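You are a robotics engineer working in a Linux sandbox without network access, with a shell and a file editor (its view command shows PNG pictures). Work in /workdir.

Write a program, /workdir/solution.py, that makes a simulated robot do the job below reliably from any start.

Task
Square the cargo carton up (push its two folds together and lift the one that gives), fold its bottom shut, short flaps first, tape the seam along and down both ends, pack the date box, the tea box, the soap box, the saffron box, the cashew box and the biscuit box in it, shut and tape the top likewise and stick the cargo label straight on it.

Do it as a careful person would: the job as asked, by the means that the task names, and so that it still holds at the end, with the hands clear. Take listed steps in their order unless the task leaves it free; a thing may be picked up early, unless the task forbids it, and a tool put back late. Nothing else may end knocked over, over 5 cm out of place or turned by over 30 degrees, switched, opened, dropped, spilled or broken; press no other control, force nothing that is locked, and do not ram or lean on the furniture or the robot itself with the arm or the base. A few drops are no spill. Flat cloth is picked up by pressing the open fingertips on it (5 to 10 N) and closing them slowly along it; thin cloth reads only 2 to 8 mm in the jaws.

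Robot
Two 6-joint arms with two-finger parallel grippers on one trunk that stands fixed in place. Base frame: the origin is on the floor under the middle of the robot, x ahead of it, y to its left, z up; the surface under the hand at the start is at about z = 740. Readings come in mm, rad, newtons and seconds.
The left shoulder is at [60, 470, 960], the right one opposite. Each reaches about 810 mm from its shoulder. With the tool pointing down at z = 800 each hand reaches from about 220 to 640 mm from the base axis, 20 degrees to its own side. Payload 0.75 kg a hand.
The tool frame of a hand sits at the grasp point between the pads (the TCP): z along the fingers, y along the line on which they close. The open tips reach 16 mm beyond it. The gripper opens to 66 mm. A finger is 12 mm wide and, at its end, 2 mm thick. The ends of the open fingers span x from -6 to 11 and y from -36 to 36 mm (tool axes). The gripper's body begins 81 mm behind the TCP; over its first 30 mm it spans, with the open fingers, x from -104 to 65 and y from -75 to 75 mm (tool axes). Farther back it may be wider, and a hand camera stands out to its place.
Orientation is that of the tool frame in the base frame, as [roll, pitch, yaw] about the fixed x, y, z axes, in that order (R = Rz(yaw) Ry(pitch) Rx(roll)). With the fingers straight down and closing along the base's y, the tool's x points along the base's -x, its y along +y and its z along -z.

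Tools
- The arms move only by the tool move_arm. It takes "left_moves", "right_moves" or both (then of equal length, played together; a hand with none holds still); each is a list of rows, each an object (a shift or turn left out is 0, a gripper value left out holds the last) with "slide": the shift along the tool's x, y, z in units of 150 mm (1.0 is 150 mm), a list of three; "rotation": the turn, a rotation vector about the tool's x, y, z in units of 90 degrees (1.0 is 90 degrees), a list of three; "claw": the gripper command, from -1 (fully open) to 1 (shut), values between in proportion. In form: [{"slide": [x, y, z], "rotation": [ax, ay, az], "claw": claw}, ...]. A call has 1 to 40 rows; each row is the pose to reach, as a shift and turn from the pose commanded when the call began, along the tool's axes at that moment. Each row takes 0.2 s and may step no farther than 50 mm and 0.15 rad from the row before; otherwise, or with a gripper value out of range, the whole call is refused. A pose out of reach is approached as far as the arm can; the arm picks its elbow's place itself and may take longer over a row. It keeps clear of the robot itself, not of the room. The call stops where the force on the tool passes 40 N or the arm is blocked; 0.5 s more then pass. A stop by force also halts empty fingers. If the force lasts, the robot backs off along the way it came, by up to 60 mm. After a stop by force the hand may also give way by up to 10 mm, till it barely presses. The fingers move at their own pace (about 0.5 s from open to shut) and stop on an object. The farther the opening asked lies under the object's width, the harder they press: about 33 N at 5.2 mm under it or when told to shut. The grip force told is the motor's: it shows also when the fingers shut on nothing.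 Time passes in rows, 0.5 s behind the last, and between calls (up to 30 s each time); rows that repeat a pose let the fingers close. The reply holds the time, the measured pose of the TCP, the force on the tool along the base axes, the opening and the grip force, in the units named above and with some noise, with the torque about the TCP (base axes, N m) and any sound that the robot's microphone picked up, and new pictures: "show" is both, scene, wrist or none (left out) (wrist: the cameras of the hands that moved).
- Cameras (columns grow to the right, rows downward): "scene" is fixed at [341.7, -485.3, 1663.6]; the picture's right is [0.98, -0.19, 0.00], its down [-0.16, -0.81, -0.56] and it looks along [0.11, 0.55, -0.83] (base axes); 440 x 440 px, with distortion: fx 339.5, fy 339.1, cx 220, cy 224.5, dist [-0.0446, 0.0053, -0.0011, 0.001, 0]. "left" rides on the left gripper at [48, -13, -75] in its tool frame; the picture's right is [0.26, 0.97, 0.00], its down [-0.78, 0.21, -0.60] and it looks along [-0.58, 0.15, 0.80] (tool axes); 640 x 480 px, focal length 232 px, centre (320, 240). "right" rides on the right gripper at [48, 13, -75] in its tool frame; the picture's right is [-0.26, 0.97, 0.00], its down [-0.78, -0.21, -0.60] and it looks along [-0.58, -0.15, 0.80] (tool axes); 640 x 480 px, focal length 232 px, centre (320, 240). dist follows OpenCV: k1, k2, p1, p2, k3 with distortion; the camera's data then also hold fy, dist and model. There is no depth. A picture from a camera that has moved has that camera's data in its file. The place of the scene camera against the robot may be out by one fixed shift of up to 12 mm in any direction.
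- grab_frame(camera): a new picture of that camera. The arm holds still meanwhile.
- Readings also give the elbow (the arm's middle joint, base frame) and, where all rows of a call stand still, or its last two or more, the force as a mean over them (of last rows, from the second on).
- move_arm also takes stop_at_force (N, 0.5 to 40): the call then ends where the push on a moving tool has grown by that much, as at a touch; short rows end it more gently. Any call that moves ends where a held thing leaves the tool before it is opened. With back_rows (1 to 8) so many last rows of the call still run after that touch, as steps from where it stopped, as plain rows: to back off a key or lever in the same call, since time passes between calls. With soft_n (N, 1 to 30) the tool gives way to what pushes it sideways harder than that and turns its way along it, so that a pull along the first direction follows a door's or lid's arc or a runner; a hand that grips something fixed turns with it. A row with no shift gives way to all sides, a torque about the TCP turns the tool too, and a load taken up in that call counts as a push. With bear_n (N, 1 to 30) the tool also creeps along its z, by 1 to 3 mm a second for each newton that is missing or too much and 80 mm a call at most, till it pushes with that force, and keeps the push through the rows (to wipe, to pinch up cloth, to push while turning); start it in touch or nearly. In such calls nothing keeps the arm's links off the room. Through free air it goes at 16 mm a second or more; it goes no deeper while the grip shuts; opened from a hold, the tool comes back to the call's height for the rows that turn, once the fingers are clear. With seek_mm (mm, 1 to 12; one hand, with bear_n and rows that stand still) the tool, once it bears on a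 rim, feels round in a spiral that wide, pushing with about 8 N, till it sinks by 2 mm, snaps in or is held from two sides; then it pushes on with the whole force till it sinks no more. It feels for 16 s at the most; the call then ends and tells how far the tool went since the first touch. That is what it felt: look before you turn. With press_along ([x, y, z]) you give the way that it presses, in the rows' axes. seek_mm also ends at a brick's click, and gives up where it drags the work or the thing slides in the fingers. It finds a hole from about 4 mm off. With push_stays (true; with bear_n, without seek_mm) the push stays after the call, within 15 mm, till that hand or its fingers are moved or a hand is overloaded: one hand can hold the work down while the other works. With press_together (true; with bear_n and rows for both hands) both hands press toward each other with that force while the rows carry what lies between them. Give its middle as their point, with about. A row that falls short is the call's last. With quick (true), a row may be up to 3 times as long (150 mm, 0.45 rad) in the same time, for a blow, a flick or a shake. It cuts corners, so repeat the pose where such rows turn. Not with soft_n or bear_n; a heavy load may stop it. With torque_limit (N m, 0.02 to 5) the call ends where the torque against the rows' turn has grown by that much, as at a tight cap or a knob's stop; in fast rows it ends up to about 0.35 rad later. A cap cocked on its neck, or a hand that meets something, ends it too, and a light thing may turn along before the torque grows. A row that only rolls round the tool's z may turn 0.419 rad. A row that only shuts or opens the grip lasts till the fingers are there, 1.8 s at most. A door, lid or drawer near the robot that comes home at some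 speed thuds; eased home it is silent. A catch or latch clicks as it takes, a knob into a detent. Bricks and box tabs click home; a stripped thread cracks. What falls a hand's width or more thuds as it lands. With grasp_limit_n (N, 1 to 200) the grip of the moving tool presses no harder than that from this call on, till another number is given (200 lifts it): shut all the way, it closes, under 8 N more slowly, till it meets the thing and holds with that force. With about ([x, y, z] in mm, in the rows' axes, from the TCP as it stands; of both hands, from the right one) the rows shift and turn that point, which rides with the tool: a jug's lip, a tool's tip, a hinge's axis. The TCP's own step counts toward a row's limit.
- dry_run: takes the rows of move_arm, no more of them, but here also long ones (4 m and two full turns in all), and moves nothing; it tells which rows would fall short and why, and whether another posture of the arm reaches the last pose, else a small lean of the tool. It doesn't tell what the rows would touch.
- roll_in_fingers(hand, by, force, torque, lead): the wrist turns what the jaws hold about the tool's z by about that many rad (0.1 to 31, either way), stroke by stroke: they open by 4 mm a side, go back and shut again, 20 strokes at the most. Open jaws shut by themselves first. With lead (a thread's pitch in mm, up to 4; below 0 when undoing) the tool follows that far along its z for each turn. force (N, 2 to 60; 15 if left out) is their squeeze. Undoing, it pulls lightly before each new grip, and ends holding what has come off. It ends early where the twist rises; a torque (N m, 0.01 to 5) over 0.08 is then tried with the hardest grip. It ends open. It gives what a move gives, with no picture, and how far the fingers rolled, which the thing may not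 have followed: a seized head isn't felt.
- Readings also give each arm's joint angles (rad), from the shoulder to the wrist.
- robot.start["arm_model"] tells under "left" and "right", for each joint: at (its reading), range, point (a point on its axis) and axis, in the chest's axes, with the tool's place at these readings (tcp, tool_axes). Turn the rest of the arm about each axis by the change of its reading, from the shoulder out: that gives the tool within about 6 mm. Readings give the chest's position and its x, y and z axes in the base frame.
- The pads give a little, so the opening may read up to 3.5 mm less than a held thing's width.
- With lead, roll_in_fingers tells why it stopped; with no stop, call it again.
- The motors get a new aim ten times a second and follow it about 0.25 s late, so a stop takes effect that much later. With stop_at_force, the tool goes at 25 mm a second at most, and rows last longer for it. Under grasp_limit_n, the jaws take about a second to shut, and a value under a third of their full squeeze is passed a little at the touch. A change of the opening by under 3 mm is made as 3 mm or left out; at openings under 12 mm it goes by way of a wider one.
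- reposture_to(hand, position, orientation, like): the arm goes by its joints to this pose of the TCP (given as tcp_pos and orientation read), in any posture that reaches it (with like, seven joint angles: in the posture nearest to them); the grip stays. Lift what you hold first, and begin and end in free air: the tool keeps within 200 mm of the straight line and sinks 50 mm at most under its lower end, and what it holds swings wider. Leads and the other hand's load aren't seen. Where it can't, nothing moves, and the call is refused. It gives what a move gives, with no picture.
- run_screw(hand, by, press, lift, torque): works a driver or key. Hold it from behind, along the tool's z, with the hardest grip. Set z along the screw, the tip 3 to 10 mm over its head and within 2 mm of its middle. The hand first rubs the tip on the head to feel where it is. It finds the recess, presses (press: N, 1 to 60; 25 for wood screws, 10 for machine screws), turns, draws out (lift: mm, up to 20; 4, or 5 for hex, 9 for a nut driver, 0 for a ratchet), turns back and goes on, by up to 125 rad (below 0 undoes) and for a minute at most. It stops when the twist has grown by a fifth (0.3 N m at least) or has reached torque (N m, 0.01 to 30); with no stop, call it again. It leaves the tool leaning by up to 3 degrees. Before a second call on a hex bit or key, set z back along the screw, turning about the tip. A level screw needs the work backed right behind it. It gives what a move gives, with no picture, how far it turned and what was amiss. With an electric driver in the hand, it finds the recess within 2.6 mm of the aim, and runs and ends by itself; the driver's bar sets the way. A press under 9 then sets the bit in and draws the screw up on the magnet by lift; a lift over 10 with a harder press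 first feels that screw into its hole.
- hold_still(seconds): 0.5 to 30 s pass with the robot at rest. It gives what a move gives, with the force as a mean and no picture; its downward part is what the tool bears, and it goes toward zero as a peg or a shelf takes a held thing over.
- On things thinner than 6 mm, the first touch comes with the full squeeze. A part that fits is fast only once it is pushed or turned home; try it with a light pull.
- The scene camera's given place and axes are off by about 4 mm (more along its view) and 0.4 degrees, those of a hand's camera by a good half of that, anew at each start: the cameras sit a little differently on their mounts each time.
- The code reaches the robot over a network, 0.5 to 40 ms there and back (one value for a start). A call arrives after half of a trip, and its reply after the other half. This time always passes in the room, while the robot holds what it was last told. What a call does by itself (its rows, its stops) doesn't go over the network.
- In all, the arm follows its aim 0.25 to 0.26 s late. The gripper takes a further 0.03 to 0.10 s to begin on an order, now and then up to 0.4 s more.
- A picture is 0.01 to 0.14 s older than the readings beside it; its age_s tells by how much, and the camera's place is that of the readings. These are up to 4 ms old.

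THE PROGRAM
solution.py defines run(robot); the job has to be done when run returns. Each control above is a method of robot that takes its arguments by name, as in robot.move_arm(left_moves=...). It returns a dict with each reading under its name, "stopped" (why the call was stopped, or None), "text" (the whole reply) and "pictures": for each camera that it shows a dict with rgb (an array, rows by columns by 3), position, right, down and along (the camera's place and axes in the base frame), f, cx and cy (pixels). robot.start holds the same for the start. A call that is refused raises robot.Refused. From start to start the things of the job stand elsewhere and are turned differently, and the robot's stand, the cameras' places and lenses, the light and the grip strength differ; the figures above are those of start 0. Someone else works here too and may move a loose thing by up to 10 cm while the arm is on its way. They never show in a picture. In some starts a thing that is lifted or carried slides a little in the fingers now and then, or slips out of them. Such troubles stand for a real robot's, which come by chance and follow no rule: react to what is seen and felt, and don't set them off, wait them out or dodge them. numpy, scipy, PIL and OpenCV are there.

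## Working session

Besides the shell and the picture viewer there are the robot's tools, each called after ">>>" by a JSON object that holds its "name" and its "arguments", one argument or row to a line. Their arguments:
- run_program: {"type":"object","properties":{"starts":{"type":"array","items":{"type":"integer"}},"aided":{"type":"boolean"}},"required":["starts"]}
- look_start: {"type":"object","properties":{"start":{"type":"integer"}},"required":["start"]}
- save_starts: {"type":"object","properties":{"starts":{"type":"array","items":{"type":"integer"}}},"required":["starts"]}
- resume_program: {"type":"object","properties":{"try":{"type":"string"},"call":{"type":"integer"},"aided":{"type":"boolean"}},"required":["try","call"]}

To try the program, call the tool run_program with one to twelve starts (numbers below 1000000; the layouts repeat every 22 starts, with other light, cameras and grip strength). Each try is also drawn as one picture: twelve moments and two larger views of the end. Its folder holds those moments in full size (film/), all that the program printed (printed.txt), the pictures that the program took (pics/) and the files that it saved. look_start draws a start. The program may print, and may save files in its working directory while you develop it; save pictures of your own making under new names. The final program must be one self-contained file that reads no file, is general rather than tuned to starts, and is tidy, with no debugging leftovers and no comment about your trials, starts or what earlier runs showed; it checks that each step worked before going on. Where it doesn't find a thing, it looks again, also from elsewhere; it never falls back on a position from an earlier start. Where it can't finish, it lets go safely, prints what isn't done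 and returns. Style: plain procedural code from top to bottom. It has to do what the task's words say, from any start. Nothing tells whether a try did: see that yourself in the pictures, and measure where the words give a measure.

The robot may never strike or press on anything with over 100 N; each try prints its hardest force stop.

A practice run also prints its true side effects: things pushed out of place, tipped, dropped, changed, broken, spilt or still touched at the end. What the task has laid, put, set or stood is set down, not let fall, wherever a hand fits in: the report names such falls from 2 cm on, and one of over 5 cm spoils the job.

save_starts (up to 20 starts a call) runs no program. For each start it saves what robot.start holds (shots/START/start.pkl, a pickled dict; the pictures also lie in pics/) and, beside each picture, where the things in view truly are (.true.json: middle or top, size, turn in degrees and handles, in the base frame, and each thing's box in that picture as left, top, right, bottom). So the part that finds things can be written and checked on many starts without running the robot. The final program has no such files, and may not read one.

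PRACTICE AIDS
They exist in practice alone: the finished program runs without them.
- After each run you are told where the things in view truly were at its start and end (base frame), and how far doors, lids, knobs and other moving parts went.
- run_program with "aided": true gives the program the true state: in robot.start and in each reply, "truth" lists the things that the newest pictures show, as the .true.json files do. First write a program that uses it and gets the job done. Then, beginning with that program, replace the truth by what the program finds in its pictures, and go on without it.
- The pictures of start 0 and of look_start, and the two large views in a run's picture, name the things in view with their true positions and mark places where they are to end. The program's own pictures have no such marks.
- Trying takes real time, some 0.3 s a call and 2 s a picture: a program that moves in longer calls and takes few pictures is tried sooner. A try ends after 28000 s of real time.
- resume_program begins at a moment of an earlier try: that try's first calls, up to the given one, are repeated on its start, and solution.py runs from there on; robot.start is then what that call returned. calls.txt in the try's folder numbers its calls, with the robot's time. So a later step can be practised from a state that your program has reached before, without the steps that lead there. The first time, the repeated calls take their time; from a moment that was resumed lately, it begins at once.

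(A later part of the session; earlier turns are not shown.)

>>> {"name": "run_program", "arguments": {
  "starts": [44,49,54,41,33,38,32,28,47,53,45,55],
  "aided": true
}}

```text
start 44: the program ran to its end; ended at 1171 s after 557 calls; force stops 0; side effects: none; picture: runs/089_start44/film.png
truly, at the start (base frame, mm): cargo carton middle [427.0, 107.0, 742.0], turned -73.0 degrees; date box middle [347.0, 339.0, 758.0], turned -76.0 degrees; cargo carton inside top [385.0, 94.0, 828.0], turned -73.0 degrees; tea box middle [352.0, 494.0, 760.0], turned -90.0 degrees; soap box middle [657.0, 161.0, 755.0], turned 98.0 degrees; saffron box middle [480.0, 331.0, 751.0], turned -47.0 degrees; cashew box middle [605.0, 279.0, 759.0], turned 175.0 degrees; biscuit box middle [533.0, 547.0, 757.0], turned 87.0 degrees; cargo label middle [360.0, -310.0, 815.0], turned -65.0 degrees; cargo carton front bottom flap middle [338.0, 80.0, 742.0], turned to 0.0 degrees (shut 90.0, open 0.0); cargo carton left bottom flap middle [331.0, 115.0, 749.0], turned to 0.0 degrees (shut 90.0, open 0.0); cargo carton back bottom flap middle [387.0, -83.0, 752.0], turned to 0.0 degrees (shut 90.0, open 0.0); cargo carton left wall middle [417.0, 141.0, 749.0], turned to 2.0 degrees (shut 90.0, open 0.0); cargo carton back wall middle [477.0, -55.0, 752.0], turned to 178.0 degrees (shut 90.0, open 0.0); cargo carton front top flap middle [517.0, 135.0, 742.0], turned to 0.0 degrees (shut 90.0, open 0.0); cargo carton left top flap middle [503.0, 167.0, 749.0], turned to 0.0 degrees (shut 90.0, open 0.0)
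truly, at the end (base frame, mm): cargo label middle [374.0, -77.0, 845.0], turned 58.0 degrees; label feeder middle [383.0, -299.0, 777.0], turned -65.0 degrees; cargo carton back wall middle [353.0, -115.0, 792.0], turned to 90.6 degrees (shut 90.0, open 0.0); cargo carton back top flap middle [376.0, -79.0, 843.0], turned to 90.2 degrees (shut 90.0, open 0.0); cargo carton right top flap middle [465.0, -85.0, 839.0], turned to 90.0 degrees (shut 90.0, open 0.0); cargo carton right wall middle [501.0, -108.0, 792.0], turned to 89.4 degrees (shut 90.0, open 0.0)
truly, parts that move: cargo carton front bottom flap turns from 90 (shut) to 0 (open) degrees: 0 at the start, -1.5 to 90.3 on the way, 90 at the end; cargo carton left bottom flap turns from 90 (shut) to 0 (open) degrees: 0 at the start, 0 to 110.4 on the way, 89.7 at the end; cargo carton back bottom flap turns from 90 (shut) to 0 (open) degrees: 0 at the start, -2.5 to 90.3 on the way, 90 at the end; cargo carton left wall turns from 90 (shut) to 0 (open) degrees: 2 at the start, 2 to 135 on the way, 89.4 at the end; cargo carton back wall turns from 90 (shut) to 0 (open) degrees: 178 at the start, 45 to 178 on the way, 90.6 at the end; cargo carton front top flap turns from 90 (shut) to 0 (open) degrees: 0 at the start, -1.7 to 90.3 on the way, 90.2 at the end; cargo carton left top flap turns from 90 (shut) to 0 (open) degrees: 0 at the start, 0 to 111.5 on the way, 90 at the end; cargo carton back top flap turns from 90 (shut) to 0 (open) degrees: 0 at the start, -1.8 to 90.3 on the way, 90.2 at the end
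The carton is packed, taped and labelled.

start 49: the program ran to its end; ended at 1142 s after 510 calls; force stops 0; side effects: none; picture: runs/089_start49/film.png
truly, at the start (base frame, mm): cargo carton middle [391.0, 111.0, 742.0], turned -79.0 degrees; date box middle [371.0, 381.0, 758.0], turned -1.0 degrees; cargo carton inside top [348.0, 102.0, 828.0], turned -79.0 degrees; tea box middle [385.0, 488.0, 760.0], turned -61.0 degrees; soap box middle [492.0, 331.0, 755.0], turned 116.0 degrees; saffron box middle [520.0, 480.0, 751.0], turned 95.0 degrees; cashew box middle [629.0, 328.0, 759.0], turned -159.0 degrees; biscuit box middle [660.0, 454.0, 757.0], turned 52.0 degrees; cargo label middle [411.0, -323.0, 815.0], turned -65.0 degrees; cargo carton back bottom flap middle [333.0, -74.0, 752.0], turned to 0.0 degrees (shut 90.0, open 0.0); cargo carton front bottom flap middle [299.0, 93.0, 742.0], turned to 0.0 degrees (shut 90.0, open 0.0); cargo carton left bottom flap middle [296.0, 128.0, 749.0], turned to 0.0 degrees (shut 90.0, open 0.0); cargo carton back wall middle [425.0, -55.0, 752.0], turned to 178.0 degrees (shut 90.0, open 0.0); cargo carton left wall middle [384.0, 146.0, 749.0], turned to 2.0 degrees (shut 90.0, open 0.0); cargo carton left top flap middle [473.0, 163.0, 749.0], turned to 0.0 degrees (shut 90.0, open 0.0); cargo carton back top flap middle [517.0, -37.0, 752.0], turned to 0.0 degrees (shut 90.0, open 0.0)
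truly, at the end (base frame, mm): cargo carton middle [439.0, 23.0, 792.0], turned -32.0 degrees; cargo label middle [371.0, -87.0, 845.0], turned 59.0 degrees; label feeder middle [434.0, -312.0, 777.0], turned -65.0 degrees; cargo carton back wall middle [348.0, -125.0, 792.0], turned to 90.5 degrees (shut 90.0, open 0.0); cargo carton back top flap middle [371.0, -88.0, 843.0], turned to 90.3 degrees (shut 90.0, open 0.0); cargo carton right top flap middle [460.0, -93.0, 839.0], turned to 90.0 degrees (shut 90.0, open 0.0); cargo carton right wall middle [497.0, -116.0, 792.0], turned to 89.5 degrees (shut 90.0, open 0.0)
truly, parts that move: cargo carton back bottom flap turns from 90 (shut) to 0 (open) degrees: 0 at the start, -2.6 to 90.3 on the way, 90 at the end; cargo carton front bottom flap turns from 90 (shut) to 0 (open) degrees: 0 at the start, -1.5 to 90.3 on the way, 90 at the end; cargo carton left bottom flap turns from 90 (shut) to 0 (open) degrees: 0 at the start, 0 to 114.9 on the way, 89.7 at the end; cargo carton back wall turns from 90 (shut) to 0 (open) degrees: 178 at the start, 45 to 178 on the way, 90.5 at the end; cargo carton left wall turns from 90 (shut) to 0 (open) degrees: 2 at the start, 2 to 108.9 on the way, 89.5 at the end; cargo carton left top flap turns from 90 (shut) to 0 (open) degrees: 0 at the start, 0 to 116 on the way, 90 at the end; cargo carton back top flap turns from 90 (shut) to 0 (open) degrees: 0 at the start, -2 to 90.3 on the way, 90.3 at the end; cargo carton front top flap turns from 90 (shut) to 0 (open) degrees: 0 at the start, 0 to 90.3 on the way, 90.2 at the end
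The carton is packed, taped and labelled.

start 54: the program ran to its end; ended at 1092 s after 504 calls; force stops 0; side effects: none; picture: runs/089_start54/film.png
truly, at the start (base frame, mm): cargo carton middle [464.0, 135.0, 742.0], turned -81.0 degrees; date box middle [304.0, 358.0, 758.0], turned 167.0 degrees; cargo carton inside top [420.0, 127.0, 828.0], turned -81.0 degrees; tea box middle [302.0, 529.0, 760.0], turned 18.0 degrees; soap box middle [516.0, 559.0, 755.0], turned 137.0 degrees; saffron box middle [488.0, 324.0, 751.0], turned -160.0 degrees; cashew box middle [672.0, 368.0, 759.0], turned -86.0 degrees; biscuit box middle [462.0, 410.0, 757.0], turned -14.0 degrees; cargo label middle [356.0, -259.0, 815.0], turned -108.0 degrees; cargo carton front bottom flap middle [372.0, 119.0, 742.0], turned to 0.0 degrees (shut 90.0, open 0.0); cargo carton back bottom flap middle [400.0, -48.0, 752.0], turned to 0.0 degrees (shut 90.0, open 0.0); cargo carton left bottom flap middle [370.0, 155.0, 749.0], turned to 0.0 degrees (shut 90.0, open 0.0); cargo carton right bottom flap middle [410.0, -82.0, 745.0], turned to -0.0 degrees (shut 90.0, open 0.0); cargo carton back wall middle [492.0, -33.0, 752.0], turned to 178.0 degrees (shut 90.0, open 0.0); cargo carton left wall middle [459.0, 169.0, 749.0], turned to 2.0 degrees (shut 90.0, open 0.0); cargo carton right wall middle [498.0, -68.0, 745.0], turned to 2.0 degrees (shut 90.0, open 0.0)
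truly, at the end (base frame, mm): cargo label middle [384.0, -76.0, 845.0], turned 58.0 degrees; label feeder middle [381.0, -267.0, 777.0], turned -108.0 degrees; cargo carton back wall middle [363.0, -115.0, 792.0], turned to 90.6 degrees (shut 90.0, open 0.0); red tape gun middle [605.0, -388.0, 769.0], turned 98.0 degrees; cargo carton back top flap middle [386.0, -79.0, 843.0], turned to 90.3 degrees (shut 90.0, open 0.0); cargo carton right top flap middle [475.0, -84.0, 839.0], turned to 90.0 degrees (shut 90.0, open 0.0)
truly, parts that move: cargo carton front bottom flap turns from 90 (shut) to 0 (open) degrees: 0 at the start, -1.5 to 90.3 on the way, 90 at the end; cargo carton back bottom flap turns from 90 (shut) to 0 (open) degrees: 0 at the start, -2.7 to 90.3 on the way, 90 at the end; cargo carton left bottom flap turns from 90 (shut) to 0 (open) degrees: 0 at the start, 0 to 113.7 on the way, 89.7 at the end; cargo carton right bottom flap turns from 90 (shut) to 0 (open) degrees: -0 at the start, -0 to 111.3 on the way, 89.7 at the end; cargo carton back wall turns from 90 (shut) to 0 (open) degrees: 178 at the start, 45 to 178 on the way, 90.6 at the end; cargo carton left wall turns from 90 (shut) to 0 (open) degrees: 2 at the start, 2 to 109.8 on the way, 89.4 at the end; cargo carton right wall turns from 90 (shut) to 0 (open) degrees: 2 at the start, 2 to 135 on the way, 89.4 at the end; cargo carton left top flap turns from 90 (shut) to 0 (open) degrees: 0 at the start, 0 to 114.3 on the way, 90 at the end
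The carton is packed, taped and labelled.

start 41: the program ran to its end; ended at 1156 s after 533 calls; force stops 0; side effects: none; picture: runs/089_start41/film.png
truly, at the start (base frame, mm): cargo carton middle [431.0, 49.0, 742.0], turned -86.0 degrees; date box middle [582.0, 430.0, 758.0], turned 165.0 degrees; cargo carton inside top [387.0, 46.0, 828.0], turned -86.0 degrees; tea box middle [388.0, 330.0, 760.0], turned 153.0 degrees; soap box middle [521.0, 283.0, 755.0], turned -1.0 degrees; saffron box middle [428.0, 425.0, 751.0], turned 74.0 degrees; cashew box middle [697.0, 258.0, 759.0], turned 9.0 degrees; biscuit box middle [639.0, 337.0, 757.0], turned 15.0 degrees; cargo label middle [377.0, -334.0, 815.0], turned -95.0 degrees; cargo carton front bottom flap middle [338.0, 42.0, 742.0], turned to 0.0 degrees (shut 90.0, open 0.0); cargo carton left bottom flap middle [339.0, 78.0, 749.0], turned to 0.0 degrees (shut 90.0, open 0.0); cargo carton back bottom flap middle [350.0, -127.0, 752.0], turned to 0.0 degrees (shut 90.0, open 0.0); cargo carton left wall middle [429.0, 84.0, 749.0], turned to 2.0 degrees (shut 90.0, open 0.0); cargo carton right bottom flap middle [357.0, -162.0, 745.0], turned to -0.0 degrees (shut 90.0, open 0.0); cargo carton back wall middle [444.0, -120.0, 752.0], turned to 178.0 degrees (shut 90.0, open 0.0); cargo carton right wall middle [446.0, -155.0, 745.0], turned to 2.0 degrees (shut 90.0, open 0.0)
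truly, at the end (base frame, mm): cargo label middle [379.0, -83.0, 845.0], turned 57.0 degrees; label feeder middle [403.0, -336.0, 777.0], turned -95.0 degrees; cargo carton back wall middle [357.0, -124.0, 792.0], turned to 90.5 degrees (shut 90.0, open 0.0); cargo carton back top flap middle [381.0, -88.0, 843.0], turned to 90.2 degrees (shut 90.0, open 0.0); cargo carton right top flap middle [470.0, -95.0, 839.0], turned to 90.0 degrees (shut 90.0, open 0.0); red tape gun middle [637.0, -449.0, 769.0], turned 84.0 degrees; cargo carton right wall middle [506.0, -119.0, 792.0], turned to 89.5 degrees (shut 90.0, open 0.0)
truly, parts that move: cargo carton front bottom flap turns from 90 (shut) to 0 (open) degrees: 0 at the start, -1.5 to 90.3 on the way, 90 at the end; cargo carton left bottom flap turns from 90 (shut) to 0 (open) degrees: 0 at the start, 0 to 110.4 on the way, 89.7 at the end; cargo carton back bottom flap turns from 90 (shut) to 0 (open) degrees: 0 at the start, -2.5 to 90.3 on the way, 90 at the end; cargo carton left wall turns from 90 (shut) to 0 (open) degrees: 2 at the start, 2 to 106.6 on the way, 89.5 at the end; cargo carton right bottom flap turns from 90 (shut) to 0 (open) degrees: -0 at the start, -0 to 111 on the way, 89.7 at the end; cargo carton back wall turns from 90 (shut) to 0 (open) degrees: 178 at the start, 45 to 178 on the way, 90.5 at the end; cargo carton right wall turns from 90 (shut) to 0 (open) degrees: 2 at the start, 2 to 135 on the way, 89.5 at the end; cargo carton left top flap turns from 90 (shut) to 0 (open) degrees: 0 at the start, 0 to 112.5 on the way, 90 at the end
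The carton is packed, taped and labelled.

start 33: the program ran to its end; ended at 1088 s after 487 calls; force stops 0; side effects: none; picture: runs/089_start33/film.png
truly, at the start (base frame, mm): cargo carton middle [311.0, 112.0, 742.0], turned -89.0 degrees; date box middle [289.0, 347.0, 758.0], turned -81.0 degrees; cargo carton inside top [266.0, 112.0, 828.0], turned -89.0 degrees; tea box middle [246.0, 534.0, 760.0], turned -135.0 degrees; soap box middle [415.0, 323.0, 755.0], turned -93.0 degrees; saffron box middle [369.0, 468.0, 751.0], turned -90.0 degrees; cashew box middle [502.0, 335.0, 759.0], turned 113.0 degrees; biscuit box middle [506.0, 547.0, 757.0], turned 141.0 degrees; cargo label middle [298.0, -289.0, 815.0], turned -72.0 degrees; cargo carton back wall middle [312.0, -58.0, 752.0], turned to 178.0 degrees (shut 90.0, open 0.0); cargo carton back bottom flap middle [218.0, -59.0, 752.0], turned to 0.0 degrees (shut 90.0, open 0.0); cargo carton back top flap middle [406.0, -57.0, 752.0], turned to 0.0 degrees (shut 90.0, open 0.0); cargo carton front bottom flap middle [217.0, 111.0, 742.0], turned to 0.0 degrees (shut 90.0, open 0.0); cargo carton left wall middle [310.0, 147.0, 749.0], turned to 2.0 degrees (shut 90.0, open 0.0); cargo carton left bottom flap middle [220.0, 147.0, 749.0], turned to 0.0 degrees (shut 90.0, open 0.0); cargo carton front top flap middle [405.0, 113.0, 742.0], turned to 0.0 degrees (shut 90.0, open 0.0)
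truly, at the end (base frame, mm): cargo carton middle [445.0, 31.0, 792.0], turned -31.0 degrees; cargo label middle [374.0, -76.0, 845.0], turned 60.0 degrees; label feeder middle [323.0, -281.0, 777.0], turned -72.0 degrees; cargo carton back wall middle [357.0, -118.0, 792.0], turned to 90.6 degrees (shut 90.0, open 0.0); cargo carton back top flap middle [379.0, -81.0, 843.0], turned to 90.3 degrees (shut 90.0, open 0.0); red tape gun middle [611.0, -378.0, 769.0], turned 69.0 degrees; cargo carton right top flap middle [468.0, -84.0, 839.0], turned to 90.0 degrees (shut 90.0, open 0.0)
truly, parts that move: cargo carton back wall turns from 90 (shut) to 0 (open) degrees: 178 at the start, 45 to 178 on the way, 90.6 at the end; cargo carton back bottom flap turns from 90 (shut) to 0 (open) degrees: 0 at the start, -2.6 to 90.3 on the way, 90 at the end; cargo carton back top flap turns from 90 (shut) to 0 (open) degrees: 0 at the start, -1.7 to 90.3 on the way, 90.3 at the end; cargo carton front bottom flap turns from 90 (shut) to 0 (open) degrees: 0 at the start, -1.5 to 90.3 on the way, 90 at the end; cargo carton left wall turns from 90 (shut) to 0 (open) degrees: 2 at the start, 2 to 135 on the way, 89.4 at the end; cargo carton left bottom flap turns from 90 (shut) to 0 (open) degrees: 0 at the start, 0 to 110.5 on the way, 89.7 at the end; cargo carton front top flap turns from 90 (shut) to 0 (open) degrees: 0 at the start, 0 to 90.3 on the way, 90.2 at the end; cargo carton left top flap turns from 90 (shut) to 0 (open) degrees: 0 at the start, 0 to 112.3 on the way, 90 at the end
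The carton is packed, taped and labelled.

start 38: the program ran to its end; ended at 1062 s after 496 calls; force stops 0; side effects: none; picture: runs/089_start38/film.png
truly, at the start (base frame, mm): cargo carton middle [379.0, 94.0, 742.0], turned -62.0 degrees; date box middle [321.0, 297.0, 758.0], turned -12.0 degrees; cargo carton inside top [340.0, 73.0, 828.0], turned -62.0 degrees; tea box middle [330.0, 413.0, 760.0], turned -136.0 degrees; soap box middle [448.0, 299.0, 755.0], turned 9.0 degrees; saffron box middle [430.0, 470.0, 751.0], turned -7.0 degrees; cashew box middle [532.0, 422.0, 759.0], turned -59.0 degrees; biscuit box middle [701.0, 401.0, 757.0], turned -116.0 degrees; cargo label middle [303.0, -315.0, 815.0], turned -76.0 degrees; cargo carton front bottom flap middle [296.0, 50.0, 742.0], turned to 0.0 degrees (shut 90.0, open 0.0); cargo carton back bottom flap middle [377.0, -100.0, 752.0], turned to 0.0 degrees (shut 90.0, open 0.0); cargo carton left bottom flap middle [283.0, 82.0, 749.0], turned to 0.0 degrees (shut 90.0, open 0.0); cargo carton back wall middle [460.0, -55.0, 752.0], turned to 178.0 degrees (shut 90.0, open 0.0); cargo carton left wall middle [362.0, 125.0, 749.0], turned to 2.0 degrees (shut 90.0, open 0.0); cargo carton front top flap middle [461.0, 139.0, 742.0], turned to 0.0 degrees (shut 90.0, open 0.0); cargo carton back top flap middle [542.0, -10.0, 752.0], turned to 0.0 degrees (shut 90.0, open 0.0)
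truly, at the end (base frame, mm): cargo carton middle [430.0, 32.0, 792.0], turned -30.0 degrees; cargo label middle [366.0, -77.0, 845.0], turned 60.0 degrees; label feeder middle [328.0, -309.0, 777.0], turned -76.0 degrees; red tape gun middle [531.0, -387.0, 769.0], turned 70.0 degrees; cargo carton back wall middle [343.0, -119.0, 792.0], turned to 90.5 degrees (shut 90.0, open 0.0); cargo carton back top flap middle [365.0, -81.0, 843.0], turned to 90.3 degrees (shut 90.0, open 0.0); cargo carton right top flap middle [454.0, -83.0, 839.0], turned to 90.0 degrees (shut 90.0, open 0.0)
truly, parts that move: cargo carton front bottom flap turns from 90 (shut) to 0 (open) degrees: 0 at the start, -1.5 to 90.3 on the way, 90 at the end; cargo carton back bottom flap turns from 90 (shut) to 0 (open) degrees: 0 at the start, -2.5 to 90.3 on the way, 90 at the end; cargo carton left bottom flap turns from 90 (shut) to 0 (open) degrees: 0 at the start, 0 to 111.2 on the way, 89.7 at the end; cargo carton back wall turns from 90 (shut) to 0 (open) degrees: 178 at the start, 45 to 178 on the way, 90.5 at the end; cargo carton left wall turns from 90 (shut) to 0 (open) degrees: 2 at the start, 2 to 109.5 on the way, 89.5 at the end; cargo carton front top flap turns from 90 (shut) to 0 (open) degrees: 0 at the start, 0 to 90.3 on the way, 90.2 at the end; cargo carton back top flap turns from 90 (shut) to 0 (open) degrees: 0 at the start, -2.1 to 90.3 on the way, 90.3 at the end; cargo carton left top flap turns from 90 (shut) to 0 (open) degrees: 0 at the start, 0 to 111.5 on the way, 90 at the end
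The carton is packed, taped and labelled.

start 32: the program ran to its end; ended at 1104 s after 511 calls; force stops 0; side effects: none; picture: runs/089_start32/film.png
truly, at the start (base frame, mm): cargo carton middle [464.0, 135.0, 742.0], turned -81.0 degrees; date box middle [304.0, 358.0, 758.0], turned 167.0 degrees; cargo carton inside top [420.0, 127.0, 828.0], turned -81.0 degrees; tea box middle [302.0, 529.0, 760.0], turned 18.0 degrees; soap box middle [516.0, 559.0, 755.0], turned 137.0 degrees; saffron box middle [488.0, 324.0, 751.0], turned -160.0 degrees; cashew box middle [672.0, 368.0, 759.0], turned -86.0 degrees; biscuit box middle [462.0, 410.0, 757.0], turned -14.0 degrees; cargo label middle [356.0, -259.0, 815.0], turned -108.0 degrees; cargo carton front bottom flap middle [372.0, 119.0, 742.0], turned to 0.0 degrees (shut 90.0, open 0.0); cargo carton left bottom flap middle [370.0, 155.0, 749.0], turned to 0.0 degrees (shut 90.0, open 0.0); cargo carton back bottom flap middle [400.0, -48.0, 752.0], turned to 0.0 degrees (shut 90.0, open 0.0); cargo carton right bottom flap middle [410.0, -82.0, 745.0], turned to -0.0 degrees (shut 90.0, open 0.0); cargo carton left wall middle [459.0, 169.0, 749.0], turned to 2.0 degrees (shut 90.0, open 0.0); cargo carton back wall middle [492.0, -33.0, 752.0], turned to 178.0 degrees (shut 90.0, open 0.0); cargo carton right wall middle [498.0, -68.0, 745.0], turned to 2.0 degrees (shut 90.0, open 0.0)
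truly, at the end (base frame, mm): cargo label middle [384.0, -75.0, 845.0], turned 57.0 degrees; label feeder middle [381.0, -267.0, 777.0], turned -108.0 degrees; red tape gun middle [602.0, -388.0, 769.0], turned 100.0 degrees; cargo carton back wall middle [362.0, -113.0, 792.0], turned to 90.5 degrees (shut 90.0, open 0.0); cargo carton back top flap middle [386.0, -77.0, 843.0], turned to 90.3 degrees (shut 90.0, open 0.0); cargo carton right top flap middle [475.0, -84.0, 839.0], turned to 90.0 degrees (shut 90.0, open 0.0)
truly, parts that move: cargo carton front bottom flap turns from 90 (shut) to 0 (open) degrees: 0 at the start, -1.5 to 90.3 on the way, 90 at the end; cargo carton left bottom flap turns from 90 (shut) to 0 (open) degrees: 0 at the start, 0 to 113.9 on the way, 89.7 at the end; cargo carton back bottom flap turns from 90 (shut) to 0 (open) degrees: 0 at the start, -2.6 to 90.3 on the way, 90 at the end; cargo carton right bottom flap turns from 90 (shut) to 0 (open) degrees: -0 at the start, -0 to 111.6 on the way, 89.7 at the end; cargo carton left wall turns from 90 (shut) to 0 (open) degrees: 2 at the start, 2 to 109.2 on the way, 89.5 at the end; cargo carton back wall turns from 90 (shut) to 0 (open) degrees: 178 at the start, 45 to 178 on the way, 90.5 at the end; cargo carton right wall turns from 90 (shut) to 0 (open) degrees: 2 at the start, 2 to 135 on the way, 89.5 at the end; cargo carton left top flap turns from 90 (shut) to 0 (open) degrees: 0 at the start, 0 to 113.8 on the way, 90 at the end
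The carton is packed, taped and labelled.

start 28: the program ran to its end; ended at 1042 s after 488 calls; force stops 0; side effects: none; picture: runs/089_start28/film.png
truly, at the start (base frame, mm): cargo carton middle [370.0, 135.0, 742.0], turned -90.0 degrees; date box middle [316.0, 339.0, 758.0], turned 102.0 degrees; cargo carton inside top [325.0, 135.0, 828.0], turned -90.0 degrees; tea box middle [427.0, 528.0, 760.0], turned 1.0 degrees; soap box middle [300.0, 471.0, 755.0], turned -113.0 degrees; saffron box middle [415.0, 425.0, 751.0], turned -153.0 degrees; cashew box middle [538.0, 314.0, 759.0], turned -122.0 degrees; biscuit box middle [564.0, 505.0, 757.0], turned -43.0 degrees; cargo label middle [270.0, -265.0, 815.0], turned -90.0 degrees; cargo carton back bottom flap middle [276.0, -35.0, 752.0], turned to 0.0 degrees (shut 90.0, open 0.0); cargo carton front bottom flap middle [276.0, 135.0, 742.0], turned to 0.0 degrees (shut 90.0, open 0.0); cargo carton back wall middle [370.0, -35.0, 752.0], turned to 178.0 degrees (shut 90.0, open 0.0); cargo carton left bottom flap middle [280.0, 170.0, 749.0], turned to 0.0 degrees (shut 90.0, open 0.0); cargo carton left wall middle [370.0, 170.0, 749.0], turned to 2.0 degrees (shut 90.0, open 0.0); cargo carton back top flap middle [464.0, -35.0, 752.0], turned to 0.0 degrees (shut 90.0, open 0.0); cargo carton front top flap middle [464.0, 135.0, 742.0], turned to 0.0 degrees (shut 90.0, open 0.0)
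truly, at the end (base frame, mm): cargo carton middle [447.0, 28.0, 792.0], turned -32.0 degrees; cargo label middle [378.0, -79.0, 845.0], turned 58.0 degrees; label feeder middle [296.0, -265.0, 777.0], turned -90.0 degrees; red tape gun middle [521.0, -371.0, 769.0], turned 80.0 degrees; cargo carton back wall middle [356.0, -120.0, 792.0], turned to 90.5 degrees (shut 90.0, open 0.0); cargo carton back top flap middle [379.0, -83.0, 843.0], turned to 90.3 degrees (shut 90.0, open 0.0); cargo carton right top flap middle [468.0, -88.0, 839.0], turned to 90.0 degrees (shut 90.0, open 0.0)
truly, parts that move: cargo carton back bottom flap turns from 90 (shut) to 0 (open) degrees: 0 at the start, -2.6 to 90.3 on the way, 90 at the end; cargo carton front bottom flap turns from 90 (shut) to 0 (open) degrees: 0 at the start, -1.5 to 90.3 on the way, 90 at the end; cargo carton back wall turns from 90 (shut) to 0 (open) degrees: 178 at the start, 45 to 178 on the way, 90.5 at the end; cargo carton left bottom flap turns from 90 (shut) to 0 (open) degrees: 0 at the start, 0 to 112.8 on the way, 89.7 at the end; cargo carton left wall turns from 90 (shut) to 0 (open) degrees: 2 at the start, 2 to 105.6 on the way, 89.5 at the end; cargo carton back top flap turns from 90 (shut) to 0 (open) degrees: 0 at the start, -1.8 to 90.3 on the way, 90.3 at the end; cargo carton front top flap turns from 90 (shut) to 0 (open) degrees: 0 at the start, -1.1 to 90.3 on the way, 90.2 at the end; cargo carton left top flap turns from 90 (shut) to 0 (open) degrees: 0 at the start, 0 to 111.9 on the way, 90 at the end
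The carton is packed, taped and labelled.

start 47: the program ran to its end; ended at 1017 s after 475 calls; force stops 0; side effects: none; picture: runs/089_start47/film.png
truly, at the start (base frame, mm): cargo carton middle [370.0, 135.0, 742.0], turned -90.0 degrees; date box middle [521.0, 504.0, 758.0], turned 2.0 degrees; cargo carton inside top [325.0, 135.0, 828.0], turned -90.0 degrees; tea box middle [239.0, 525.0, 760.0], turned 174.0 degrees; soap box middle [248.0, 326.0, 755.0], turned -170.0 degrees; saffron box middle [358.0, 539.0, 751.0], turned 24.0 degrees; cashew box middle [583.0, 352.0, 759.0], turned -19.0 degrees; biscuit box middle [385.0, 344.0, 757.0], turned 34.0 degrees; cargo label middle [270.0, -265.0, 815.0], turned -90.0 degrees; cargo carton back bottom flap middle [276.0, -35.0, 752.0], turned to 0.0 degrees (shut 90.0, open 0.0); cargo carton front bottom flap middle [276.0, 135.0, 742.0], turned to 0.0 degrees (shut 90.0, open 0.0); cargo carton back wall middle [370.0, -35.0, 752.0], turned to 178.0 degrees (shut 90.0, open 0.0); cargo carton left bottom flap middle [280.0, 170.0, 749.0], turned to 0.0 degrees (shut 90.0, open 0.0); cargo carton left wall middle [370.0, 170.0, 749.0], turned to 2.0 degrees (shut 90.0, open 0.0); cargo carton back top flap middle [464.0, -35.0, 752.0], turned to 0.0 degrees (shut 90.0, open 0.0); cargo carton front top flap middle [464.0, 135.0, 742.0], turned to 0.0 degrees (shut 90.0, open 0.0)
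truly, at the end (base frame, mm): cargo label middle [382.0, -78.0, 845.0], turned 58.0 degrees; label feeder middle [296.0, -265.0, 777.0], turned -90.0 degrees; red tape gun middle [523.0, -376.0, 769.0], turned 81.0 degrees; cargo carton back wall middle [360.0, -117.0, 792.0], turned to 90.6 degrees (shut 90.0, open 0.0); cargo carton back top flap middle [384.0, -81.0, 843.0], turned to 90.2 degrees (shut 90.0, open 0.0); cargo carton right top flap middle [473.0, -87.0, 839.0], turned to 90.0 degrees (shut 90.0, open 0.0); cargo carton right wall middle [509.0, -111.0, 792.0], turned to 89.4 degrees (shut 90.0, open 0.0)
truly, parts that move: cargo carton back bottom flap turns from 90 (shut) to 0 (open) degrees: 0 at the start, -2.7 to 90.3 on the way, 90 at the end; cargo carton front bottom flap turns from 90 (shut) to 0 (open) degrees: 0 at the start, -1.5 to 90.3 on the way, 90 at the end; cargo carton back wall turns from 90 (shut) to 0 (open) degrees: 178 at the start, 45 to 178 on the way, 90.6 at the end; cargo carton left bottom flap turns from 90 (shut) to 0 (open) degrees: 0 at the start, 0 to 112.3 on the way, 89.7 at the end; cargo carton left wall turns from 90 (shut) to 0 (open) degrees: 2 at the start, 2 to 109.8 on the way, 89.4 at the end; cargo carton back top flap turns from 90 (shut) to 0 (open) degrees: 0 at the start, -1.4 to 90.3 on the way, 90.2 at the end; cargo carton front top flap turns from 90 (shut) to 0 (open) degrees: 0 at the start, 0 to 90.3 on the way, 90.2 at the end; cargo carton left top flap turns from 90 (shut) to 0 (open) degrees: 0 at the start, 0 to 112.1 on the way, 90 at the end
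The carton is packed, taped and labelled.

start 53: the program ran to its end; ended at 502 s after 223 calls; force stops 0; side effects: none; picture: runs/089_start53/film.png
truly, at the start (base frame, mm): date box middle [371.0, 329.0, 758.0], turned -19.0 degrees; cargo carton inside top [425.0, 135.0, 828.0], turned -90.0 degrees; tea box middle [377.0, 463.0, 760.0], turned 9.0 degrees; soap box middle [562.0, 521.0, 755.0], turned 177.0 degrees; saffron box middle [665.0, 215.0, 751.0], turned 65.0 degrees; cashew box middle [525.0, 334.0, 759.0], turned -3.0 degrees; biscuit box middle [581.0, 437.0, 757.0], turned 15.0 degrees; cargo label middle [370.0, -265.0, 815.0], turned -90.0 degrees; cargo carton left bottom flap middle [380.0, 170.0, 749.0], turned to 0.0 degrees (shut 90.0, open 0.0); cargo carton back bottom flap middle [376.0, -35.0, 752.0], turned to 0.0 degrees (shut 90.0, open 0.0); cargo carton left wall middle [470.0, 170.0, 749.0], turned to 2.0 degrees (shut 90.0, open 0.0); cargo carton front bottom flap middle [376.0, 135.0, 742.0], turned to 0.0 degrees (shut 90.0, open 0.0); cargo carton right bottom flap middle [380.0, -70.0, 745.0], turned to -0.0 degrees (shut 90.0, open 0.0); cargo carton back wall middle [470.0, -35.0, 752.0], turned to 178.0 degrees (shut 90.0, open 0.0); cargo carton right wall middle [470.0, -70.0, 745.0], turned to 2.0 degrees (shut 90.0, open 0.0); cargo carton left top flap middle [560.0, 170.0, 749.0], turned to 0.0 degrees (shut 90.0, open 0.0)
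truly, at the end (base frame, mm): cargo carton middle [348.0, -121.0, 876.0], turned -34.0 degrees; date box middle [371.0, 329.0, 758.0], turned -19.0 degrees; tea box middle [377.0, 463.0, 760.0], turned 9.0 degrees; soap box middle [562.0, 521.0, 755.0], turned 177.0 degrees; saffron box middle [665.0, 215.0, 751.0], turned 65.0 degrees; cashew box middle [525.0, 334.0, 759.0], turned -3.0 degrees; biscuit box middle [581.0, 437.0, 757.0], turned 15.0 degrees; cargo label middle [370.0, -265.0, 815.0], turned -90.0 degrees; label feeder middle [396.0, -265.0, 777.0], turned -90.0 degrees; cargo carton front bottom flap middle [367.0, -92.0, 953.0], turned to 53.2 degrees (shut 90.0, open 0.0); cargo carton right bottom flap middle [465.0, -93.0, 924.0], turned to 88.9 degrees (shut 90.0, open 0.0); cargo carton front top flap middle [349.0, -119.0, 783.0], turned to 2.1 degrees (shut 90.0, open 0.0); cargo carton right wall middle [500.0, -118.0, 876.0], turned to 87.8 degrees (shut 90.0, open 0.0); cargo carton left bottom flap middle [332.0, -8.0, 924.0], turned to 88.9 degrees (shut 90.0, open 0.0); cargo carton left wall middle [297.0, 17.0, 876.0], turned to 87.8 degrees (shut 90.0, open 0.0); cargo carton right top flap middle [500.0, -118.0, 787.0], turned to -0.0 degrees (shut 90.0, open 0.0)
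truly, parts that move: cargo carton left bottom flap turns from 90 (shut) to 0 (open) degrees: 0 at the start, 0 to 110.2 on the way, 88.9 at the end; cargo carton back bottom flap turns from 90 (shut) to 0 (open) degrees: 0 at the start, -2.9 to 90.3 on the way, 53.1 at the end; cargo carton left wall turns from 90 (shut) to 0 (open) degrees: 2 at the start, 2 to 103.7 on the way, 87.8 at the end; cargo carton front bottom flap turns from 90 (shut) to 0 (open) degrees: 0 at the start, -1.5 to 90.3 on the way, 53.2 at the end; cargo carton right bottom flap turns from 90 (shut) to 0 (open) degrees: -0 at the start, -0 to 111 on the way, 88.9 at the end; cargo carton back wall turns from 90 (shut) to 0 (open) degrees: 178 at the start, 45 to 178 on the way, 92.2 at the end; cargo carton right wall turns from 90 (shut) to 0 (open) degrees: 2 at the start, 2 to 135 on the way, 87.8 at the end; cargo carton left top flap turns from 90 (shut) to 0 (open) degrees: 0 at the start, 0 to 0 on the way, 0 at the end
Taping is broken off, as the tape gun slipped.
Stopped, as a pose is out of the right arm's reach. Not done: tape1, flip, pack, slide, shut2, tape2, label, home.

start 45: the program ran to its end; ended at 1050 s after 494 calls; force stops 0; side effects: none; picture: runs/089_start45/film.png
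truly, at the start (base frame, mm): date box middle [340.0, 359.0, 758.0], turned -89.0 degrees; cargo carton inside top [386.0, 127.0, 828.0], turned -99.0 degrees; tea box middle [338.0, 503.0, 760.0], turned 104.0 degrees; soap box middle [477.0, 490.0, 755.0], turned -65.0 degrees; saffron box middle [623.0, 468.0, 751.0], turned 160.0 degrees; cashew box middle [508.0, 305.0, 759.0], turned 14.0 degrees; biscuit box middle [724.0, 366.0, 757.0], turned -143.0 degrees; cargo label middle [371.0, -295.0, 815.0], turned -60.0 degrees; cargo carton back bottom flap middle [311.0, -34.0, 752.0], turned to 0.0 degrees (shut 90.0, open 0.0); cargo carton back wall middle [404.0, -48.0, 752.0], turned to 178.0 degrees (shut 90.0, open 0.0); cargo carton back top flap middle [497.0, -62.0, 752.0], turned to 0.0 degrees (shut 90.0, open 0.0); cargo carton front bottom flap middle [337.0, 134.0, 742.0], turned to 0.0 degrees (shut 90.0, open 0.0); cargo carton left bottom flap middle [346.0, 168.0, 749.0], turned to 0.0 degrees (shut 90.0, open 0.0); cargo carton left wall middle [435.0, 155.0, 749.0], turned to 2.0 degrees (shut 90.0, open 0.0); cargo carton front top flap middle [522.0, 106.0, 742.0], turned to 0.0 degrees (shut 90.0, open 0.0); cargo carton left top flap middle [524.0, 141.0, 749.0], turned to 0.0 degrees (shut 90.0, open 0.0)
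truly, at the end (base frame, mm): cargo carton middle [455.0, 29.0, 792.0], turned -32.0 degrees; cargo label middle [385.0, -80.0, 845.0], turned 59.0 degrees; label feeder middle [393.0, -282.0, 777.0], turned -60.0 degrees; cargo carton back wall middle [365.0, -119.0, 792.0], turned to 90.5 degrees (shut 90.0, open 0.0); cargo carton back top flap middle [388.0, -83.0, 843.0], turned to 90.2 degrees (shut 90.0, open 0.0); cargo carton right top flap middle [477.0, -87.0, 839.0], turned to 90.0 degrees (shut 90.0, open 0.0); red tape gun middle [626.0, -361.0, 769.0], turned 65.0 degrees
truly, parts that move: cargo carton back bottom flap turns from 90 (shut) to 0 (open) degrees: 0 at the start, -2.6 to 90.3 on the way, 90 at the end; cargo carton back wall turns from 90 (shut) to 0 (open) degrees: 178 at the start, 45 to 178 on the way, 90.5 at the end; cargo carton back top flap turns from 90 (shut) to 0 (open) degrees: 0 at the start, -2.8 to 90.3 on the way, 90.2 at the end; cargo carton front bottom flap turns from 90 (shut) to 0 (open) degrees: 0 at the start, -1.3 to 90.3 on the way, 90 at the end; cargo carton left bottom flap turns from 90 (shut) to 0 (open) degrees: 0 at the start, 0 to 109.5 on the way, 89.7 at the end; cargo carton left wall turns from 90 (shut) to 0 (open) degrees: 2 at the start, 2 to 109.9 on the way, 89.5 at the end; cargo carton front top flap turns from 90 (shut) to 0 (open) degrees: 0 at the start, -1.1 to 90.3 on the way, 90.2 at the end; cargo carton left top flap turns from 90 (shut) to 0 (open) degrees: 0 at the start, 0 to 111.8 on the way, 90 at the end
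The carton is packed, taped and labelled.

start 55: the program ran to its end; ended at 174 s after 90 calls; force stops 0; side effects: none; picture: runs/089_start55/film.png
truly, at the start (base frame, mm): cargo carton middle [311.0, 112.0, 742.0], turned -89.0 degrees; date box middle [289.0, 348.0, 758.0], turned -81.0 degrees; cargo carton inside top [266.0, 112.0, 828.0], turned -89.0 degrees; tea box middle [246.0, 534.0, 760.0], turned -135.0 degrees; soap box middle [415.0, 323.0, 755.0], turned -93.0 degrees; saffron box middle [369.0, 468.0, 751.0], turned -90.0 degrees; cashew box middle [502.0, 336.0, 759.0], turned 113.0 degrees; biscuit box middle [506.0, 547.0, 757.0], turned 141.0 degrees; cargo label middle [298.0, -289.0, 815.0], turned -71.0 degrees; cargo carton back wall middle [312.0, -58.0, 752.0], turned to 178.0 degrees (shut 90.0, open 0.0); cargo carton back bottom flap middle [218.0, -58.0, 752.0], turned to 0.0 degrees (shut 90.0, open 0.0); cargo carton front bottom flap middle [217.0, 111.0, 742.0], turned to 0.0 degrees (shut 90.0, open 0.0); cargo carton left wall middle [310.0, 147.0, 749.0], turned to 2.0 degrees (shut 90.0, open 0.0); cargo carton back top flap middle [406.0, -57.0, 752.0], turned to 0.0 degrees (shut 90.0, open 0.0); cargo carton left bottom flap middle [220.0, 147.0, 749.0], turned to 0.0 degrees (shut 90.0, open 0.0); cargo carton front top flap middle [405.0, 113.0, 742.0], turned to 0.0 degrees (shut 90.0, open 0.0)
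truly, at the end (base frame, mm): date box middle [289.0, 348.0, 758.0], turned -81.0 degrees; cargo carton inside top [266.0, 112.0, 828.0], turned -89.0 degrees; tea box middle [246.0, 534.0, 760.0], turned -135.0 degrees; soap box middle [415.0, 323.0, 755.0], turned -93.0 degrees; saffron box middle [369.0, 468.0, 751.0], turned -90.0 degrees; cashew box middle [502.0, 336.0, 759.0], turned 113.0 degrees; biscuit box middle [506.0, 547.0, 757.0], turned 141.0 degrees; cargo label middle [298.0, -289.0, 815.0], turned -71.0 degrees; label feeder middle [323.0, -281.0, 777.0], turned -71.0 degrees; cargo carton left wall middle [310.0, 147.0, 749.0], turned to 2.0 degrees (shut 90.0, open 0.0); cargo carton left bottom flap middle [220.0, 147.0, 749.0], turned to 0.0 degrees (shut 90.0, open 0.0); cargo carton left top flap middle [400.0, 148.0, 749.0], turned to 0.0 degrees (shut 90.0, open 0.0); red tape gun middle [612.0, -373.0, 769.0], turned 68.0 degrees; cargo carton front bottom flap middle [217.0, 111.0, 742.0], turned to 0.0 degrees (shut 90.0, open 0.0); cargo carton front top flap middle [405.0, 113.0, 742.0], turned to 0.0 degrees (shut 90.0, open 0.0); cargo carton right wall middle [313.0, -93.0, 745.0], turned to 2.0 degrees (shut 90.0, open 0.0)
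truly, parts that move: cargo carton back wall turns from 90 (shut) to 0 (open) degrees: 178 at the start, 178 to 178 on the way, 178 at the end; cargo carton back bottom flap turns from 90 (shut) to 0 (open) degrees: 0 at the start, 0 to 0 on the way, 0 at the end; cargo carton front bottom flap turns from 90 (shut) to 0 (open) degrees: 0 at the start, 0 to 0 on the way, 0 at the end; cargo carton left wall turns from 90 (shut) to 0 (open) degrees: 2 at the start, 2 to 2 on the way, 2 at the end; cargo carton back top flap turns from 90 (shut) to 0 (open) degrees: 0 at the start, 0 to 0 on the way, 0 at the end; cargo carton left bottom flap turns from 90 (shut) to 0 (open) degrees: 0 at the start, 0 to 0 on the way, 0 at the end; cargo carton front top flap turns from 90 (shut) to 0 (open) degrees: 0 at the start, 0 to 0 on the way, 0 at the end; cargo carton left top flap turns from 90 (shut) to 0 (open) degrees: 0 at the start, 0 to 0 on the way, 0 at the end
Stopped, as the carton is nowhere to be seen. Not done: square, stand, shut1, tape1, flip, pack, slide, shut2, tape2, label, home.
```

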